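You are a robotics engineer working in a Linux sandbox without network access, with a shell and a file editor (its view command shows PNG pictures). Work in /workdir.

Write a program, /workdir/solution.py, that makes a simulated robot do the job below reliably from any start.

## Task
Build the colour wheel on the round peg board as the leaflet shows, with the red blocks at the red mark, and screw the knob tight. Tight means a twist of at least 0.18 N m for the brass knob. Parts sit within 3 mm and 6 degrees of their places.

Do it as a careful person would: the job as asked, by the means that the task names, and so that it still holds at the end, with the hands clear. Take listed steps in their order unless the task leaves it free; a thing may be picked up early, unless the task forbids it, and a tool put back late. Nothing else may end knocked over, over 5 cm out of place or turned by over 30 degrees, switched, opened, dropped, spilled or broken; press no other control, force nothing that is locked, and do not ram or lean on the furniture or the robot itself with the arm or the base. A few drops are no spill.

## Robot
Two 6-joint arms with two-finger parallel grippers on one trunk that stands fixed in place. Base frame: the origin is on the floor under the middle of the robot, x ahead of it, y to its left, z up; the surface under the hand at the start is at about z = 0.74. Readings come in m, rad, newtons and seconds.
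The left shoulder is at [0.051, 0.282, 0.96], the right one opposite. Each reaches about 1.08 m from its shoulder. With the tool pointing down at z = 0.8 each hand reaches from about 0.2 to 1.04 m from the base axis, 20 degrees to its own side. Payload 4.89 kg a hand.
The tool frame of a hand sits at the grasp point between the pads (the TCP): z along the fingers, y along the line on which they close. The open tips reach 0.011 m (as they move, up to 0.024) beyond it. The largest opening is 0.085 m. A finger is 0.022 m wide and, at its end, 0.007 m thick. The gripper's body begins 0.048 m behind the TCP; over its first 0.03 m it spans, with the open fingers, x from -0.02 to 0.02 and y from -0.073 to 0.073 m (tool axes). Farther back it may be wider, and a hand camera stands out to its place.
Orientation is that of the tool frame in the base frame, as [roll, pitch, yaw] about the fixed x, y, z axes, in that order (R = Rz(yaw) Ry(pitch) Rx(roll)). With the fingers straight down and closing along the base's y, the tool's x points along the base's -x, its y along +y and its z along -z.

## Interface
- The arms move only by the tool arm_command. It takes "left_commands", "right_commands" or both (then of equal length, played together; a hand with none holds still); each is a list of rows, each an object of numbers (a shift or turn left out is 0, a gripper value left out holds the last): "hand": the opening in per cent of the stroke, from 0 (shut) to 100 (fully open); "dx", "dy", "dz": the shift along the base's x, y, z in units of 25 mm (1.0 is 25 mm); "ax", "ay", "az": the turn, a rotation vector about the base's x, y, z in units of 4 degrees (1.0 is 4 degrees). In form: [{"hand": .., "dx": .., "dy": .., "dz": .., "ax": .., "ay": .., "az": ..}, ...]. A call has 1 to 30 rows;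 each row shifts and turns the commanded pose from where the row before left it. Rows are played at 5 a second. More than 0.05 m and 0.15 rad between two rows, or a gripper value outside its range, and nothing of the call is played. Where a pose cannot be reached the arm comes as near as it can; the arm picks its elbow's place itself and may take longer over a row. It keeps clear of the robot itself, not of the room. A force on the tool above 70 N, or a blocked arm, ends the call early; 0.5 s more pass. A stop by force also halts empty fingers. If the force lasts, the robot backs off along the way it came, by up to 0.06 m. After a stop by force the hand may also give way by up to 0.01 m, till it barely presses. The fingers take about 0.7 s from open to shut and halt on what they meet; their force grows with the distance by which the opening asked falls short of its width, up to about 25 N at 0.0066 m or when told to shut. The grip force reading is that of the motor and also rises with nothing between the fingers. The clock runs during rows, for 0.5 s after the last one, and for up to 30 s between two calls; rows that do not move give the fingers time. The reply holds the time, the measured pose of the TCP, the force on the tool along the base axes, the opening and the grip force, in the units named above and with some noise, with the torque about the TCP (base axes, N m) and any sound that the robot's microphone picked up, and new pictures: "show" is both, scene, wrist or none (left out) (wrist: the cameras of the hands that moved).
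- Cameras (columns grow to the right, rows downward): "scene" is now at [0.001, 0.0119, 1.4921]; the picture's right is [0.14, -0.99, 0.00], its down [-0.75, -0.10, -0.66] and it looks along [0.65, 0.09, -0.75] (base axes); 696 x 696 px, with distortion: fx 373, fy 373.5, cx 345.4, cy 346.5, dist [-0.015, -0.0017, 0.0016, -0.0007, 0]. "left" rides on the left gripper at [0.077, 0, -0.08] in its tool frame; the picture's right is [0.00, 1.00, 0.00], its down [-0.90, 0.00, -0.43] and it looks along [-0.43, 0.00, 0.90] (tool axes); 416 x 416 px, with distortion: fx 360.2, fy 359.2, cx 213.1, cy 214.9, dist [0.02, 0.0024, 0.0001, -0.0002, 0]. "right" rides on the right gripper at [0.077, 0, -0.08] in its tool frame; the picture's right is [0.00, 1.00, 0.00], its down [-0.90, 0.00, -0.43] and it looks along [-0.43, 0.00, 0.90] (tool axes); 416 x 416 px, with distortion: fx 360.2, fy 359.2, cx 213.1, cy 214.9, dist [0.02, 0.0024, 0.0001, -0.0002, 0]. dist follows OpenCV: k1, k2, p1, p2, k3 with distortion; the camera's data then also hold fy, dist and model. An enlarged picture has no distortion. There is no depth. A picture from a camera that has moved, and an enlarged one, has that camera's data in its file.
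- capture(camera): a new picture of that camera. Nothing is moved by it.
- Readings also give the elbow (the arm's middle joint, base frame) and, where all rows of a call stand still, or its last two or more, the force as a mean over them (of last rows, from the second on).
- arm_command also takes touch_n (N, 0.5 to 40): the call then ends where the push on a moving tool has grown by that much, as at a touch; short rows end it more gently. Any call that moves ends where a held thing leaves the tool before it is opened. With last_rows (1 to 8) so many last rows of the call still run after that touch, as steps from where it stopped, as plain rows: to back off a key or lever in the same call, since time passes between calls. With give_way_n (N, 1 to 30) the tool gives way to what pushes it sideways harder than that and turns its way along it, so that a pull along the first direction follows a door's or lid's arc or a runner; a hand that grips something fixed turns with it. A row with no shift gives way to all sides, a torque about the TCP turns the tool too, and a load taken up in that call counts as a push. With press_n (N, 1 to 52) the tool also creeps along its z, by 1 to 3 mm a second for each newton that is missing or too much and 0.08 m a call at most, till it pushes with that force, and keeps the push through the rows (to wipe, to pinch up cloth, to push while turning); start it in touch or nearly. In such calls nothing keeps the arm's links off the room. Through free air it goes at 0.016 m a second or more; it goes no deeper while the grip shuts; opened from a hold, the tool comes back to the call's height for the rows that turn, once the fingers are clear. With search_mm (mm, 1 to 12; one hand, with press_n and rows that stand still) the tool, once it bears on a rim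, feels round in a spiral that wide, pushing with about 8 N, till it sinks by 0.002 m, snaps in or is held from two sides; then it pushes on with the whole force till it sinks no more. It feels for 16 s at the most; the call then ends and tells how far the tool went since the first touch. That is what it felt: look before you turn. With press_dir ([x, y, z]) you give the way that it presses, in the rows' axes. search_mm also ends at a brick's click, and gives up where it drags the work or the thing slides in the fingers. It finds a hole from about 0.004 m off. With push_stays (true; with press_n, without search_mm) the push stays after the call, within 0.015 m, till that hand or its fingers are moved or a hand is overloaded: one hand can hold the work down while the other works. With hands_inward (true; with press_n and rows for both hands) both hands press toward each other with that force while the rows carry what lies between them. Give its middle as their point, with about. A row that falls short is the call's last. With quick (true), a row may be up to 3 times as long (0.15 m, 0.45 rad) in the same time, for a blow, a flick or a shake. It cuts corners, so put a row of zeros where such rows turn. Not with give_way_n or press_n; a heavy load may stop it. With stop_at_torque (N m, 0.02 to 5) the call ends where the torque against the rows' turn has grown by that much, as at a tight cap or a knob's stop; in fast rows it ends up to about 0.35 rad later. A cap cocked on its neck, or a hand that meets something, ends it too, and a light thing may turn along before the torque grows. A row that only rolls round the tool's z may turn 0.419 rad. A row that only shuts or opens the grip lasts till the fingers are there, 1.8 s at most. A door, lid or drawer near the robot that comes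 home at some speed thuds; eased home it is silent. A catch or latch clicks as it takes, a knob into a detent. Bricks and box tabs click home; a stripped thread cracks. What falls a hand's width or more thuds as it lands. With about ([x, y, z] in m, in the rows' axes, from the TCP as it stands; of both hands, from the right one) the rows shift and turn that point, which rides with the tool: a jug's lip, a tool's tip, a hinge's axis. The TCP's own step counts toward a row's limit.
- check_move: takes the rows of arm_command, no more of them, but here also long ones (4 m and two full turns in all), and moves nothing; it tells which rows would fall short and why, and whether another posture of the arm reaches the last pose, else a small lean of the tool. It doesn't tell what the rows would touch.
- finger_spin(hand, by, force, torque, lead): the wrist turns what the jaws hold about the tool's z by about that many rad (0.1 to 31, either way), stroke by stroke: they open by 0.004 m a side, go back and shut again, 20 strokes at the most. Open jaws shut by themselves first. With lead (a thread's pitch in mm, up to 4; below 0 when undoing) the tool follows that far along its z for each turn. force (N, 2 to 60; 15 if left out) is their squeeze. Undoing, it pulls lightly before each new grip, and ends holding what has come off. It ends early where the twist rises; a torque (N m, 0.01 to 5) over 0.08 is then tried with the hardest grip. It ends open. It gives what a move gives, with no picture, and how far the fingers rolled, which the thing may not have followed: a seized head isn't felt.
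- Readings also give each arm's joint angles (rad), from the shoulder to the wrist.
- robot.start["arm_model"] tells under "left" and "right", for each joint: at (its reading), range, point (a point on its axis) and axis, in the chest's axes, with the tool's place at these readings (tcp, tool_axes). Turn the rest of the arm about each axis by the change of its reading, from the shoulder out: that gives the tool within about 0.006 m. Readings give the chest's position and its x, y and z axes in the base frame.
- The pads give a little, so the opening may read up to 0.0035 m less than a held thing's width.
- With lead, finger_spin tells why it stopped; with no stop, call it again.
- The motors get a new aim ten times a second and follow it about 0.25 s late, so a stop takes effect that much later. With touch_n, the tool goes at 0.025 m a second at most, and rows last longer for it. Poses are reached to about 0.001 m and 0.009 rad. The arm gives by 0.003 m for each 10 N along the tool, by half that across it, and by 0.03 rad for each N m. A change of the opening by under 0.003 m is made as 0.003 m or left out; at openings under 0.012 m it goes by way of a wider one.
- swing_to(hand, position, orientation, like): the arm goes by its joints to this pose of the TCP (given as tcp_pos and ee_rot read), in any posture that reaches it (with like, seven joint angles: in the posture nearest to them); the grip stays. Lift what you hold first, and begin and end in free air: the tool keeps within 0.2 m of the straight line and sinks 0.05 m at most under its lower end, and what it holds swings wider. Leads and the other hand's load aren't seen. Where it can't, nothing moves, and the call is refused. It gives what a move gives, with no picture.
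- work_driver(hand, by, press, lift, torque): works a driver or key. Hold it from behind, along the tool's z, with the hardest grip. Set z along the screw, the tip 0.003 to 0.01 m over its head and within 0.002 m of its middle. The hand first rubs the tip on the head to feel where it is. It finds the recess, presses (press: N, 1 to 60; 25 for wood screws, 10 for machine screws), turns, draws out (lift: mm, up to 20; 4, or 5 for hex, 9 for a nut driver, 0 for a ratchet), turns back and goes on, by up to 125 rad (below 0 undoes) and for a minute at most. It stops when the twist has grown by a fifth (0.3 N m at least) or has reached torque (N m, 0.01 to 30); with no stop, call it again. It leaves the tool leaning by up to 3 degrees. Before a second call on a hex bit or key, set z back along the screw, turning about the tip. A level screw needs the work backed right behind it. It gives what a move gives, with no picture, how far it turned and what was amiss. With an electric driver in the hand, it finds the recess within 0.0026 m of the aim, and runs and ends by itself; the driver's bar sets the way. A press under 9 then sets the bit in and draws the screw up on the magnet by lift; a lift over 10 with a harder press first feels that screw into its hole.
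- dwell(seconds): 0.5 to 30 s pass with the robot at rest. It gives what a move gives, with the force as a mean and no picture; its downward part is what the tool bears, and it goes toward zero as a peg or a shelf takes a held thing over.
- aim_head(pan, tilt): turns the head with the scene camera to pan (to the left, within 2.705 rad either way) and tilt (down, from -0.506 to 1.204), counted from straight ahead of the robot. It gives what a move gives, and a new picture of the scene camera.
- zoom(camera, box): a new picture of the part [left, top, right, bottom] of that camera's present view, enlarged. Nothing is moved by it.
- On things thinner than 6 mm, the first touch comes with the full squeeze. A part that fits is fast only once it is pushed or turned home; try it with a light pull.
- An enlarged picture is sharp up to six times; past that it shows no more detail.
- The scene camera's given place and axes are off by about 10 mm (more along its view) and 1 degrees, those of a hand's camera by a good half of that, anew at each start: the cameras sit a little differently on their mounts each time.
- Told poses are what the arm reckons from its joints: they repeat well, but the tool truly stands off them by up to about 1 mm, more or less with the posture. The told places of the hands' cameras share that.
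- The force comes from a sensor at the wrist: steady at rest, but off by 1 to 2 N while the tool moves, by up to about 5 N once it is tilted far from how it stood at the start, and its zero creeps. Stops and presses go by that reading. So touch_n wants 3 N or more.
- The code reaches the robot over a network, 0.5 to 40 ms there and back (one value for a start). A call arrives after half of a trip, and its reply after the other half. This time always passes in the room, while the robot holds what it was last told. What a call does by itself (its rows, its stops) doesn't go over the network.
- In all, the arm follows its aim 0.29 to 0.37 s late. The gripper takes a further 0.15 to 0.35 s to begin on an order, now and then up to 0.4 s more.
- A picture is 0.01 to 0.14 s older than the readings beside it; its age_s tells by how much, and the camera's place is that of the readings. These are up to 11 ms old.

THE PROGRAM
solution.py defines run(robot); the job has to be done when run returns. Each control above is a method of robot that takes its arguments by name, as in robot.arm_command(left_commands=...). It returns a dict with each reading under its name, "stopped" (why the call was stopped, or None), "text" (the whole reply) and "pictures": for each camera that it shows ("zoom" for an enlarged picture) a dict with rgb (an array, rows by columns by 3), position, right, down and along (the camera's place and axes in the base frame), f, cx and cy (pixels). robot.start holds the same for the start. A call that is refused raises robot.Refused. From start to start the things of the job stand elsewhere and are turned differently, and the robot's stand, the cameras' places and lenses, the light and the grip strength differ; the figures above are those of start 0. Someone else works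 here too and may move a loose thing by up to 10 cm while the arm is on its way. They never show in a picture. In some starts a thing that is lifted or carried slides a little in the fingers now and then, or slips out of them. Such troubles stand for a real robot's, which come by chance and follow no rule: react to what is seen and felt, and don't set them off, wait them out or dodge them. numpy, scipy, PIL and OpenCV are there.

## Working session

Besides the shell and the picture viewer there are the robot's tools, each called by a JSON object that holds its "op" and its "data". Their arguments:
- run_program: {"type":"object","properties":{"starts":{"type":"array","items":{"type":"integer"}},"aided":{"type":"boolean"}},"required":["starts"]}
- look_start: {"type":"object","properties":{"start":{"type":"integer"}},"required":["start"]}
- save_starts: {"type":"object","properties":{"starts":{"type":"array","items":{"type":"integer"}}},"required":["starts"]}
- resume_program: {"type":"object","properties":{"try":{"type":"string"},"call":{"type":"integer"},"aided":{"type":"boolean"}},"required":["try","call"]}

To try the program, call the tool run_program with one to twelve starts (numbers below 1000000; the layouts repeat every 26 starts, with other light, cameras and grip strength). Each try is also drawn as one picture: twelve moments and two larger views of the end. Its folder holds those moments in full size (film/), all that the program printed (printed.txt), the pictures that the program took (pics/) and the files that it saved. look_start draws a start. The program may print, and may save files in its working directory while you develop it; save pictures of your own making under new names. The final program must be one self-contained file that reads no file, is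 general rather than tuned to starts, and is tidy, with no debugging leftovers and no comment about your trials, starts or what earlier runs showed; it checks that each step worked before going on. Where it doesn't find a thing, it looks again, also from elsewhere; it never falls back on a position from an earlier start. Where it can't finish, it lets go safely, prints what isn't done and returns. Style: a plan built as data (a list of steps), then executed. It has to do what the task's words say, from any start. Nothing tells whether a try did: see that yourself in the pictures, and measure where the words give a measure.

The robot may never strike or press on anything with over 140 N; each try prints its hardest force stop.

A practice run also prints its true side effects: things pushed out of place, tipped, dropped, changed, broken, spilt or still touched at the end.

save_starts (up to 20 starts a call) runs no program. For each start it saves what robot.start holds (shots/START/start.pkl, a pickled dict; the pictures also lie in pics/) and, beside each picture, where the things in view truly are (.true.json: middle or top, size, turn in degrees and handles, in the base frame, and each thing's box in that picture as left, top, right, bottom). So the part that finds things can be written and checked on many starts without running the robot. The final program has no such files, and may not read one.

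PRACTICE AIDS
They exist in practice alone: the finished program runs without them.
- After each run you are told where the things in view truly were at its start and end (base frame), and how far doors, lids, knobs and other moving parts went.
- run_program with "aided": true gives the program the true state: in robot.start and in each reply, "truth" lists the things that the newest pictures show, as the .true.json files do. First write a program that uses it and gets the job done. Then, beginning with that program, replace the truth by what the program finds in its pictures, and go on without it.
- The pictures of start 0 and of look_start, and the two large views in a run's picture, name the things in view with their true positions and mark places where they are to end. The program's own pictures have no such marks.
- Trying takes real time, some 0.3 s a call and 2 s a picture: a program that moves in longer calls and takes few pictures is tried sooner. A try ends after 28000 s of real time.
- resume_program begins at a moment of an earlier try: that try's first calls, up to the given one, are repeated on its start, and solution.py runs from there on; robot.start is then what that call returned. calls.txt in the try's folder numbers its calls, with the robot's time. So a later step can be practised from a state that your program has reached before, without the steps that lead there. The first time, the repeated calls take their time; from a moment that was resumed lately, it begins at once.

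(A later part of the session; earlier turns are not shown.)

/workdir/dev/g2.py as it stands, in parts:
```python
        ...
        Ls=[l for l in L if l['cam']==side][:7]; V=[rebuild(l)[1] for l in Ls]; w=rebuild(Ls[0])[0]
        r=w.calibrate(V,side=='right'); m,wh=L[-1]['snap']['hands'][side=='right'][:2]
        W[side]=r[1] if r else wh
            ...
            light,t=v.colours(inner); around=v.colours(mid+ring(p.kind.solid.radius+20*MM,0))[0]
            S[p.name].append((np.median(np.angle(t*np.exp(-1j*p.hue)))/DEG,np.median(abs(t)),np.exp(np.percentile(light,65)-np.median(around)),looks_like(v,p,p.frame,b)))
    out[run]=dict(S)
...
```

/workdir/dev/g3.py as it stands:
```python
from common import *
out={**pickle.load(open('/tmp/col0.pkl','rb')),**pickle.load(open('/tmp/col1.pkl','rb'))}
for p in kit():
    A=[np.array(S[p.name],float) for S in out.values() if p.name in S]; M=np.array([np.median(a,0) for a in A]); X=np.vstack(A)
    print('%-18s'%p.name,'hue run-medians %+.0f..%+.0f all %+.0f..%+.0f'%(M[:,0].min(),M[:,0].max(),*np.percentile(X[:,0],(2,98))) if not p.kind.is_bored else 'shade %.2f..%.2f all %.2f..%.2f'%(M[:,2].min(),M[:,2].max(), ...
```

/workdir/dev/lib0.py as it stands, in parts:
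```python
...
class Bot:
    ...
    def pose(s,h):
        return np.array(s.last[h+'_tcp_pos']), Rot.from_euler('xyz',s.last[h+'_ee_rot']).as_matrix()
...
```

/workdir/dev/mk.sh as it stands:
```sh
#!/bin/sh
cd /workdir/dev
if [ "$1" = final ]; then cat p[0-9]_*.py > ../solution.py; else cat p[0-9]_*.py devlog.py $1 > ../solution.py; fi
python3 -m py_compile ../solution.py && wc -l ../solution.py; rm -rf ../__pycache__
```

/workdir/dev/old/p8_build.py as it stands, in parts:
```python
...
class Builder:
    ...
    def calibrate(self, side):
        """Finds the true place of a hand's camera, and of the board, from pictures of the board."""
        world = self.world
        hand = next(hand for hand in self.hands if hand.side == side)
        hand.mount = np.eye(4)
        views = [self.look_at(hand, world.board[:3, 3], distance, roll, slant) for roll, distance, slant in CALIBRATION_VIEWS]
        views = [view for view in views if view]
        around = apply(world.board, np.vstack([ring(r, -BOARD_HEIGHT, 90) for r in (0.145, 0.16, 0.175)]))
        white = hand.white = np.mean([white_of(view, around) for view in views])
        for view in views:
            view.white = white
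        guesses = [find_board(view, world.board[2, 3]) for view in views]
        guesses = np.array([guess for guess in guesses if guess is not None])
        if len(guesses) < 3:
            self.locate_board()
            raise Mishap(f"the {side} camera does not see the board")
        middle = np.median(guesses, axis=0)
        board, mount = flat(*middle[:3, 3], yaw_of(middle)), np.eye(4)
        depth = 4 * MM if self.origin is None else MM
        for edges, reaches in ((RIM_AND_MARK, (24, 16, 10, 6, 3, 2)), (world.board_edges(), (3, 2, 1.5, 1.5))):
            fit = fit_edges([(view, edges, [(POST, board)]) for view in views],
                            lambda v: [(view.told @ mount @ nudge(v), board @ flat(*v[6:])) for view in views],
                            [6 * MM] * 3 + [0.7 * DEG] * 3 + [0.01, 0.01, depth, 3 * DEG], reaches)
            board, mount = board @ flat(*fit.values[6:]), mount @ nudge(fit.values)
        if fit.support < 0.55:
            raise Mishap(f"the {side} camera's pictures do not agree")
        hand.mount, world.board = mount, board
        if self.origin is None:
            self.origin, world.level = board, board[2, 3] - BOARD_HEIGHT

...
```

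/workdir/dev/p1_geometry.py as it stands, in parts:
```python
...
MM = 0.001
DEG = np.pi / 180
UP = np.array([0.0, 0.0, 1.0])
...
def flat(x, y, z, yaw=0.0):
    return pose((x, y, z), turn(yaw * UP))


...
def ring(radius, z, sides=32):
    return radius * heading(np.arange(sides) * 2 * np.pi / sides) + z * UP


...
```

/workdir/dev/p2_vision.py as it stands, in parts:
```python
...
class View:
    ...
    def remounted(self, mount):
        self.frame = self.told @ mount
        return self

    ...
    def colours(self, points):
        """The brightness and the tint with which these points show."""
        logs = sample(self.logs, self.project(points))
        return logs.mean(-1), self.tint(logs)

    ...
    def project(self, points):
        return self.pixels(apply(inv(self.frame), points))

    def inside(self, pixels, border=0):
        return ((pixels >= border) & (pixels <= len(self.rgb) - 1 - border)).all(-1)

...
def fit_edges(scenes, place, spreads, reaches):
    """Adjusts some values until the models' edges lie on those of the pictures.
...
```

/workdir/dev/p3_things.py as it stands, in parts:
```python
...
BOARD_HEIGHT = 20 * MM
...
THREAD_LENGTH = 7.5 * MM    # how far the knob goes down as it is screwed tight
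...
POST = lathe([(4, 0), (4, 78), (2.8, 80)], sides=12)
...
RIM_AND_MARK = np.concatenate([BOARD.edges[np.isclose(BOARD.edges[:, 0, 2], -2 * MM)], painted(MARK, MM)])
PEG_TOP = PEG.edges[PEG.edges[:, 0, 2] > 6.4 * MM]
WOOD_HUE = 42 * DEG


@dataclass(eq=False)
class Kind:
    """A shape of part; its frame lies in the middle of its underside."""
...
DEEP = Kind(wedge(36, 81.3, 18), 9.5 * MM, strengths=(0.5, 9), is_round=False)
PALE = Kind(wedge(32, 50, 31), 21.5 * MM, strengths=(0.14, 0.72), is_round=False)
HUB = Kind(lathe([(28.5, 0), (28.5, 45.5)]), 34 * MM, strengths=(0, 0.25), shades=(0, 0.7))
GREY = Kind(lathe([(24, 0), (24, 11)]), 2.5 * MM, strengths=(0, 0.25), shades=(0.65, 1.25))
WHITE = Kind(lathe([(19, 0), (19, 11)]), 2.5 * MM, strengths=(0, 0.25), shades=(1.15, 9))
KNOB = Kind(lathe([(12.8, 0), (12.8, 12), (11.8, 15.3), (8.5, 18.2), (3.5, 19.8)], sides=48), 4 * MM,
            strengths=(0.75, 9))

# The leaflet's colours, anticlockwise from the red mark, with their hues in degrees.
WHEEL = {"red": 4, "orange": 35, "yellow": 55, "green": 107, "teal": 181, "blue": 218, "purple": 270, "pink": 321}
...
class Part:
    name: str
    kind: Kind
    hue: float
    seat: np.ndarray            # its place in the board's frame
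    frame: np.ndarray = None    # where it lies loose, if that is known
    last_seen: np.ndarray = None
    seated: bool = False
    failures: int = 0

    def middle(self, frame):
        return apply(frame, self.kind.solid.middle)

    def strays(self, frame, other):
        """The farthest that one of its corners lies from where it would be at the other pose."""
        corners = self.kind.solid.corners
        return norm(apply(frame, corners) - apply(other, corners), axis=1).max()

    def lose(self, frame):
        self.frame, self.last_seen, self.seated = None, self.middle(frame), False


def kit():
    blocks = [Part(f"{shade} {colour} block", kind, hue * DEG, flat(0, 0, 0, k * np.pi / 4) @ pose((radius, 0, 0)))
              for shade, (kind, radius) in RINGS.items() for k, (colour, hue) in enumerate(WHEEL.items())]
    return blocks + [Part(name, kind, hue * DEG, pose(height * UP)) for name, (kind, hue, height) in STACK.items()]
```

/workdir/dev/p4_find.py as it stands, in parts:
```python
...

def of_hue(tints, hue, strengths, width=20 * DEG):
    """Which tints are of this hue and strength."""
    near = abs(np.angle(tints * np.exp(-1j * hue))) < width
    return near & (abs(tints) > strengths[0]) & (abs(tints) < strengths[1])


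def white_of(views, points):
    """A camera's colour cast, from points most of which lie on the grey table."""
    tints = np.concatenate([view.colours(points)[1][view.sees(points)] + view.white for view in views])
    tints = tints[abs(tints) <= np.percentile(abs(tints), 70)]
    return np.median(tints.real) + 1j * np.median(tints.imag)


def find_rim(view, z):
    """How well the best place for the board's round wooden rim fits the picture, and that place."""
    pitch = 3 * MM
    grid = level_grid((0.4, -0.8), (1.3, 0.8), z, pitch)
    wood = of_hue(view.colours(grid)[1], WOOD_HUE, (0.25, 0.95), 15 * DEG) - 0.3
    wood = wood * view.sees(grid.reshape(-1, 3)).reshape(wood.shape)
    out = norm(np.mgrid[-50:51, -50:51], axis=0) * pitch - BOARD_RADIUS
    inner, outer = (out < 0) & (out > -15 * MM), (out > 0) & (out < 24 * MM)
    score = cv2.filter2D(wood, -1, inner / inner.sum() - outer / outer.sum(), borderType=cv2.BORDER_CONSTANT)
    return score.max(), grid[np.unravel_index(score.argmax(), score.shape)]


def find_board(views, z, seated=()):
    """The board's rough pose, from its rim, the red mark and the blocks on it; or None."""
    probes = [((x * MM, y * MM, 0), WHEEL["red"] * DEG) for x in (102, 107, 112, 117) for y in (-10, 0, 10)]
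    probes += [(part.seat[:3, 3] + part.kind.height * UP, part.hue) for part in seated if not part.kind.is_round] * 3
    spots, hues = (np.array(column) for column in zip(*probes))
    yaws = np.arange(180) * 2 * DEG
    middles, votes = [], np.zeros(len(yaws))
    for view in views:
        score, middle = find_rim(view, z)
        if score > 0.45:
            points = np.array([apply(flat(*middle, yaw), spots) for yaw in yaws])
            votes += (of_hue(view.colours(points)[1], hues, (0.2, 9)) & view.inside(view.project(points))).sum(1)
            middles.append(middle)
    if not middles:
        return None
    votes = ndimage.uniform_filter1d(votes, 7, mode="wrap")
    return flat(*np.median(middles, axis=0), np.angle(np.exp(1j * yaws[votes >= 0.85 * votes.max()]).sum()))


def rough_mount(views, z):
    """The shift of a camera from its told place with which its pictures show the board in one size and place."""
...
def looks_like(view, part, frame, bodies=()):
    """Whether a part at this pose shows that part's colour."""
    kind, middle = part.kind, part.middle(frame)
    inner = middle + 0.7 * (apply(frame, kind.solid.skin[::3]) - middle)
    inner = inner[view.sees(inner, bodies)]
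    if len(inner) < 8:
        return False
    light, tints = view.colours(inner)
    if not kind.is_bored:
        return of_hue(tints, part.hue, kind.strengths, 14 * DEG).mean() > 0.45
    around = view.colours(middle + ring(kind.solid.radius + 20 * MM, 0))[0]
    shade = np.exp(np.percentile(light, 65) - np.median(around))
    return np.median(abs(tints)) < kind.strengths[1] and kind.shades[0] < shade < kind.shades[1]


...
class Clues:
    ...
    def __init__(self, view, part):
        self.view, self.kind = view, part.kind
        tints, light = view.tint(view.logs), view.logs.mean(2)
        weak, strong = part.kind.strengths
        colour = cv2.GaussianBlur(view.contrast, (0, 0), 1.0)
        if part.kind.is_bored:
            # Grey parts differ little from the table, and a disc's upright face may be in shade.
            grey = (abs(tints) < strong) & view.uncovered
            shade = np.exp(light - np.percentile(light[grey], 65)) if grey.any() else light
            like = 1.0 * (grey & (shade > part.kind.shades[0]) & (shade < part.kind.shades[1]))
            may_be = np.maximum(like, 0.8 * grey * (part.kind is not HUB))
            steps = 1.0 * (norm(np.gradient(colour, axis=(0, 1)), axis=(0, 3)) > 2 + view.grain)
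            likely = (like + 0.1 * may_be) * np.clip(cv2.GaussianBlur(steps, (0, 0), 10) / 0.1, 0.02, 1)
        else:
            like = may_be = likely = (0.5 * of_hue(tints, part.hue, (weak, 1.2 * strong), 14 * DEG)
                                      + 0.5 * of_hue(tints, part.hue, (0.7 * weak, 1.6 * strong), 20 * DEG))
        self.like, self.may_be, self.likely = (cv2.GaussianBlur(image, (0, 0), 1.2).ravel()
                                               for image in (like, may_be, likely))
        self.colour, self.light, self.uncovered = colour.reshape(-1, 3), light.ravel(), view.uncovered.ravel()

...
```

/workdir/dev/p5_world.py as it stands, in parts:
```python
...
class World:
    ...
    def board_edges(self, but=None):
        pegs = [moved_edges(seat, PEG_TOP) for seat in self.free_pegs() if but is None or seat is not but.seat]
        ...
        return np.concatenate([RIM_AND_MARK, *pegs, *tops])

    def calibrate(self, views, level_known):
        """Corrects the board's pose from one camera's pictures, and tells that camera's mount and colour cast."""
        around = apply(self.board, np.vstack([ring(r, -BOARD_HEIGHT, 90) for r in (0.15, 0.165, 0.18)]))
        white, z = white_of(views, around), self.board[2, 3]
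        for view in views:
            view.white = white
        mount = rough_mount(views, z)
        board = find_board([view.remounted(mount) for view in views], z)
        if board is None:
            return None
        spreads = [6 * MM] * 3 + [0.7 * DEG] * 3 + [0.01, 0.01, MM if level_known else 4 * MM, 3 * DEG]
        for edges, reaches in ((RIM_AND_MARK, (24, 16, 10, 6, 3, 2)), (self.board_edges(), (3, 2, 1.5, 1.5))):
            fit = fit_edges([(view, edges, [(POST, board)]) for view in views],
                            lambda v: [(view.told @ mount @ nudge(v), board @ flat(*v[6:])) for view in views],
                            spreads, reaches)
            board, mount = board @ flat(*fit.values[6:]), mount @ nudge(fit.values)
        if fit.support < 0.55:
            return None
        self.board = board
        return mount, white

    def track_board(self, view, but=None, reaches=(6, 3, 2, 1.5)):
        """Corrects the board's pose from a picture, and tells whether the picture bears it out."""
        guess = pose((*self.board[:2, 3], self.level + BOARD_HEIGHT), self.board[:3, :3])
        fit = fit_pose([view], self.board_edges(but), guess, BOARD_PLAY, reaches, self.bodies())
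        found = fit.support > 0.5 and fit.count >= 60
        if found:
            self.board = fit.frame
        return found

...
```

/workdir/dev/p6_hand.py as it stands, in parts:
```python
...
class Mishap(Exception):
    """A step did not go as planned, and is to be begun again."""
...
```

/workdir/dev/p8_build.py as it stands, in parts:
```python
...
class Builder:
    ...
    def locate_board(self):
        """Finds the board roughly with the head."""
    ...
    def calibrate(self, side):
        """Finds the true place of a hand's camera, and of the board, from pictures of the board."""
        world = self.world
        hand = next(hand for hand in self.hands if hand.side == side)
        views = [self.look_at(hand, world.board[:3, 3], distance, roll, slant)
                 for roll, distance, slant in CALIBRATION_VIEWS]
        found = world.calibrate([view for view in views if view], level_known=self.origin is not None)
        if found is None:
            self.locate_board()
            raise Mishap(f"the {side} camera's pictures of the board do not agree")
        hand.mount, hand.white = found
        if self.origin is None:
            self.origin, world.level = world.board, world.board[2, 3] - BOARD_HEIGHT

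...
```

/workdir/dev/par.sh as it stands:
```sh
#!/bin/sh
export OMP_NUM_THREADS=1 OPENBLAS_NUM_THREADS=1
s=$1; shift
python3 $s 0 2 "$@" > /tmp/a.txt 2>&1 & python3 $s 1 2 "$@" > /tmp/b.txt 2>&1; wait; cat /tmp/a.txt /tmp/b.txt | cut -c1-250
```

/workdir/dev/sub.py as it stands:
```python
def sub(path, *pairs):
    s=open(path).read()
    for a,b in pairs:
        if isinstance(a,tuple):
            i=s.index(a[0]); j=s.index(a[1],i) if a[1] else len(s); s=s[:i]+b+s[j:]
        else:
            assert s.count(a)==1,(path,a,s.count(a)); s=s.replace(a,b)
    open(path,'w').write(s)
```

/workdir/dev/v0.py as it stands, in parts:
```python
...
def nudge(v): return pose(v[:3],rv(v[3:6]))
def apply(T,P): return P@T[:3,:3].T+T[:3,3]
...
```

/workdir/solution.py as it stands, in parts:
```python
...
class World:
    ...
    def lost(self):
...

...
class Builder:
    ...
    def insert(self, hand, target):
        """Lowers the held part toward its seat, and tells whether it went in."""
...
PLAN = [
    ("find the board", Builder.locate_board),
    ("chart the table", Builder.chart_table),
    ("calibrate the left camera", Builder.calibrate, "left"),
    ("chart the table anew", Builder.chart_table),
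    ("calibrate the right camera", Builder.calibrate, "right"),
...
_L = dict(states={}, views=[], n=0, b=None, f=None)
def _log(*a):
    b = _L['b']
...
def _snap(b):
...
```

```bash
cd /workdir/dev; python3 g3.py; python3 - <<'E'
from sub import sub
sub('p5_world.py',(('    def calibrate(self','    def track_board'),'''    def sight_board(self, views):
        """Places the board roughly from a camera's first pictures, and tells that camera's rough mount; or None."""
        around = apply(self.board, np.vstack([ring(r, -BOARD_HEIGHT, 90) for r in (0.15, 0.165, 0.18)]))
        white, z = white_of(views, around), self.board[2, 3]
        for view in views:
            view.white = white
        mount = rough_mount(views, z)
        board = find_board([view.remounted(mount) for view in views], z)
        if board is None:
            return None
        self.board = board
        return mount

    def calibrate(self, views, mount, level_known):
        """Corrects the board's pose and the camera's mount together, and tells the mount; or None."""
        board = self.board
        spreads = [6 * MM] * 3 + [0.7 * DEG] * 3 + [0.01, 0.01, MM if level_known else 4 * MM, 3 * DEG]
        for edges, reaches in ((RIM_AND_MARK, (24, 16, 10, 6, 3, 2)), (self.board_edges(), (3, 2, 1.5, 1.5))):
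            fit = fit_edges([(view, edges, [(POST, board)]) for view in views],
                            lambda v: [(view.told @ mount @ nudge(v), board @ flat(*v[6:])) for view in views],
                            spreads, reaches)
            board, mount = board @ flat(*fit.values[6:]), mount @ nudge(fit.values)
        if fit.support < 0.55:
            return None
        self.board = board
        return mount

'''))
sub('p8_build.py',(("        found = world.calibrate(","        if self.origin is None:"),'''        views = [view for view in views if view]
        mount = world.sight_board(views)
        if mount is None:
            self.locate_board()
            raise Mishap(f"the {side} camera does not see the board")
        mount = world.calibrate(views, mount, level_known=self.origin is not None)
        if mount is None:
            raise Mishap(f"the {side} camera's pictures of the board do not agree")
        hand.mount, hand.white = mount, views[0].white
'''))
sub('g2.py',("r=w.calibrate(V,side=='right');","r=w.sight_board(V); r=None if r is None else w.calibrate(V,r,side=='right'); r=None if r is None else (r,V[0].white);"))
E
grep -h "CAL" ../runs/02*/log.txt | awk '{print $NF}' | sort | tr '\n' ' '
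```

```text
deep red block     hue run-medians -4..-3 all -9..-2 | str 1.14..1.26 all 0.75..1.29 | like 0.97 worst run 0.88
deep orange block  hue run-medians -5..+1 all -11..+3 | str 1.16..1.62 all 0.78..1.68 | like 0.98 worst run 0.90
deep yellow block  hue run-medians +0..+2 all -0..+2 | str 2.00..2.50 all 1.74..2.81 | like 1.00 worst run 1.00
deep green block   hue run-medians +8..+11 all +4..+12 | str 0.71..0.82 all 0.67..0.85 | like 1.00 worst run 1.00
deep teal block    hue run-medians +0..+1 all -0..+3 | str 1.10..1.29 all 0.82..1.31 | like 1.00 worst run 1.00
deep blue block    hue run-medians -1..+1 all -1..+4 | str 1.03..1.14 all 0.85..1.14 | like 1.00 worst run 1.00
deep purple block  hue run-medians -0..+3 all -2..+5 | str 0.69..0.84 all 0.57..0.87 | like 1.00 worst run 1.00
deep pink block    hue run-medians -4..+1 all -4..+7 | str 0.98..1.09 all 0.91..1.10 | like 1.00 worst run 1.00
pale red block     hue run-medians +2..+7 all -1..+10 | str 0.47..0.59 all 0.33..0.62 | like 1.00 worst run 1.00
pale orange block  hue run-medians -2..+0 all -2..+2 | str 0.47..0.54 all 0.42..0.60 | like 1.00 worst run 1.00
pale yellow block  hue run-medians -3..+0 all -3..+0 | str 0.36..0.46 all 0.31..0.45 | like 1.00 worst run 1.00
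pale green block   hue run-medians -8..-0 all -16..+1 | str 0.27..0.31 all 0.23..0.34 | like 0.97 worst run 0.80
pale teal block    hue run-medians -2..+1 all -19..+3 | str 0.36..0.42 all 0.26..0.43 | like 0.99 worst run 0.89
pale blue block    hue run-medians -3..+0 all -3..+2 | str 0.33..0.43 all 0.26..0.43 | like 1.00 worst run 1.00
pale purple block  hue run-medians -2..+2 all -4..+29 | str 0.27..0.33 all 0.20..0.33 | like 0.95 worst run 0.50
pale pink block    hue run-medians -14..+3 all -9..+9 | str 0.21..0.31 all 0.21..0.31 | like 0.96 worst run 0.00
black hub          shade 0.38..0.50 all 0.37..0.48 | str 0.02..0.11 all 0.02..0.10 | like 1.00 worst run 1.00
grey disc          shade 0.91..1.09 all 0.88..1.13 | str 0.03..0.08 all 0.03..0.09 | like 1.00 worst run 1.00
white disc         shade 1.45..1.57 all 1.28..1.58 | str 0.01..0.02 all 0.01..0.04 | like 0.97 worst run 0.83
brass knob         hue run-medians +0..+1 all +0..+1 | str 1.33..1.49 all 1.21..1.50 | like 1.00 worst run 1.00
0.71 0.71 0.72 0.72 0.74 0.75 0.76 0.76 0.78 0.79 0.79 0.80 0.80 0.81 0.81 0.82 0.82 0.82 0.82 0.83 0.83 0.83 0.83 0.83 0.84 0.84 0.84 0.84 0.85 0.85 0.85 0.86 
```

```bash
cd /workdir/dev; python3 f0.py; (./par.sh f1.py > /tmp/f1_before.txt); cat /tmp/f1_before.txt | cut -c1-150
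```

```text
273 214
misses [('start28', 299, 'pale red block'), ('start34', 342, 'pale orange block'), ('start34', 374, 'pale orange block'), ('start52', 904, 'black hub'), ('start52', 912, 'black hub')]
022_start28 299 pale red block nothing MISS False False
026_start34 342 pale orange block nothing FLIP [ 0.07  0.28 -0.2 ] [[0.550000011920929, 0.0, 0.550000011920929, 0.550000011920929], [0.0, 0.0, 0.0, 0.
026_start34 374 pale orange block nothing MISS False False
028_start52 621 pale purple block FOUND FLIP [-0.01  0.    0.  ] [[0.0, 0.0, -0.44999998807907104, 0.0], [0.0, -0.44999998807907104, 0.0, 0.0]]
ok 133 of 137 203s
022_start31 520 pale teal block FOUND FLIP [ 0.01 -0.03 -0.01] [[0.550000011920929, 0.0, 0.1209377646446228, 0.0], [0.0, 0.0, 0.0, 0.0]]
026_start34 554 pale orange block FOUND FLIP [ 0.04 -0.07 -0.08] [[0.0, 0.0, 0.550000011920929, 0.550000011920929], [0.0, 0.0, 0.0, 0.0]]
026_start36 1162 pale pink block FOUND FLIP [-0. -0.  0.] [[0.0, 0.550000011920929, 0.0, 0.0], [0.0, 0.0, -0.44999998807907104, 0.0]]
ok 133 of 136 206s
```

```bash
cd /workdir/dev; python3 - <<'E'
from sub import sub
sub('p3_things.py',("WOOD_HUE = 42 * DEG","WOOD_HUES = (27, 57)"),
(("# The leaflet's colours","@dataclass(eq=False)\nclass Part"),'''# The leaflet's colours, anticlockwise from the red mark, with their ranges of hue in degrees.
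WHEEL = {"red": (-16, 20), "orange": (20, 44), "yellow": (44, 70), "green": (86, 132),
         "teal": (162, 198), "blue": (200, 238), "purple": (250, 292), "pink": (296, 340)}
RINGS = {"deep": (DEEP, 82 * MM), "pale": (PALE, 46 * MM)}
# What goes on the post, with its hues and with its height over the board when it is put on.
STACK = {"black hub": (HUB, None, 0), "grey disc": (GREY, None, 45.5 * MM), "white disc": (WHITE, None, 56.5 * MM),
         "brass knob": (KNOB, (35, 63), 68 * MM + THREAD_LENGTH)}


'''),("    hue: float\n","    hues: tuple\n"),("kind, hue * DEG, flat","kind, hues, flat"),("(colour, hue) in","(colour, hues) in"),
("Part(name, kind, hue * DEG, pose(height * UP)) for name, (kind, hue, height)","Part(name, kind, hues, pose(height * UP)) for name, (kind, hues, height)"))
sub('p4_find.py',(("def of_hue","def white_of"),'''def of_hue(tints, hues, strengths, slack=0):
    """Which tints lie within these ranges of hue and of strength."""
    near = (np.angle(tints, deg=True) - hues[0] + slack) % 360 < hues[1] - hues[0] + 2 * slack
    return near & (abs(tints) > strengths[0]) & (abs(tints) < strengths[1])


'''),("WOOD_HUE, (0.25, 0.95), 15 * DEG)","WOOD_HUES, (0.25, 0.95))"),('WHEEL["red"] * DEG)','WHEEL["red"])'),("UP, part.hue) for","UP, part.hues) for"),
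("of_hue(view.colours(points)[1], hues, (0.2, 9)) & view.inside(view.project(points))).sum(1)","matches & view.inside(view.project(points))).sum(1)"),
("            votes += (","            matches = of_hue(view.colours(points)[1], hues.T, (0.2, 9), slack=4)\n            votes += ("),
("of_hue(tints, part.hue, kind.strengths, 14 * DEG)","of_hue(tints, part.hues, kind.strengths)"),
("part.hue, (weak, 1.2 * strong), 14 * DEG)","part.hues, (weak, 1.2 * strong))"),("part.hue, (0.7 * weak, 1.6 * strong), 20 * DEG)","part.hues, (0.7 * weak, 1.6 * strong), slack=6)"))
sub('g2.py',("np.exp(-1j*p.hue)","np.exp(-1j*DEG*np.mean(p.hues or 0))"))
E
grep -n "\.hue\b" p*.py; ./par.sh f1.py | cut -c1-150
```

```text
022_start28 299 pale red block nothing MISS False False
026_start34 342 pale orange block nothing FLIP [ 0.07  0.28 -0.21] [[0.550000011920929, 0.0, 0.550000011920929, 0.550000011920929], [0.0, 0.0, 0.0, 0.
026_start34 374 pale orange block nothing FLIP [-0.14 -0.05 -0.09] [[0.550000011920929, 0.0, 0.550000011920929, 0.550000011920929], [0.0, 0.0, 0.0, 0.
028_start52 621 pale purple block FOUND FLIP [-0.  0.  0.] [[0.0, 0.0, -0.44999998807907104, 0.0], [0.0, -0.44999998807907104, 0.0, 0.0]]
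ok 133 of 137 205s
022_start31 520 pale teal block FOUND FLIP [-0.01  0.03  0.01] [[0.550000011920929, 0.0, 0.1209377646446228, 0.0], [0.0, 0.0, 0.0, 0.0]]
026_start34 554 pale orange block FOUND FLIP [ 0.04 -0.06 -0.08] [[0.0, 0.0, 0.550000011920929, 0.550000011920929], [0.0, 0.0, 0.0, 0.0]]
026_start36 1162 pale pink block FOUND FLIP [ 0. -0.  0.] [[0.0, 0.550000011920929, 0.0, 0.0], [0.0, 0.0, -0.44999998807907104, 0.0]]
ok 133 of 136 206s
```

```bash
cd /workdir/dev; cat > x_setup.py <<'E'

del PLAN[6:]
def _end(s):
    _L['states'][_L['n']] = pickle.dumps((_snap(s), s.world.clutter, s.world.bare, s.world.top))
    print('setup only; not found:', [p.name for p in s.world.lost()])
Builder._end = _end
PLAN.append(('end', _end))
def print(*a):
    if 'wheel is built' not in str(a): builtins.print(*a)
    _log('PRINT', *a)
E
./mk.sh x_setup.py && python3 -c "
import sys; sys.path.insert(0,'/workdir'); sys.dont_write_bytecode=True
import solution; print(len(solution.PLAN))"; ./par.sh g2.py 028
```

```text
2053 ../solution.py
7
028_start52  l white (0.07+0.03j) (was (0.07+0.03j)) dmount 0.0 r white (0.03+0.04j) (was (0.04+0.05j)) dmount 0.0
028_start55  l white (0.1+0.07j) (was (0.1+0.07j)) dmount 0.0 r white (0.11+0.09j) (was (0.12+0.09j)) dmount 0.0
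028_start53  l white (0.05+0.03j) (was (0.05+0.03j)) dmount 1.2 r white (-0+0.02j) (was 0.03j) dmount 0.0
028_start57  l white (0.08+0.09j) (was (0.14+0.13j)) dmount 0.0 r white (0.05+0.04j) (was (0.06+0.05j)) dmount 0.0
```

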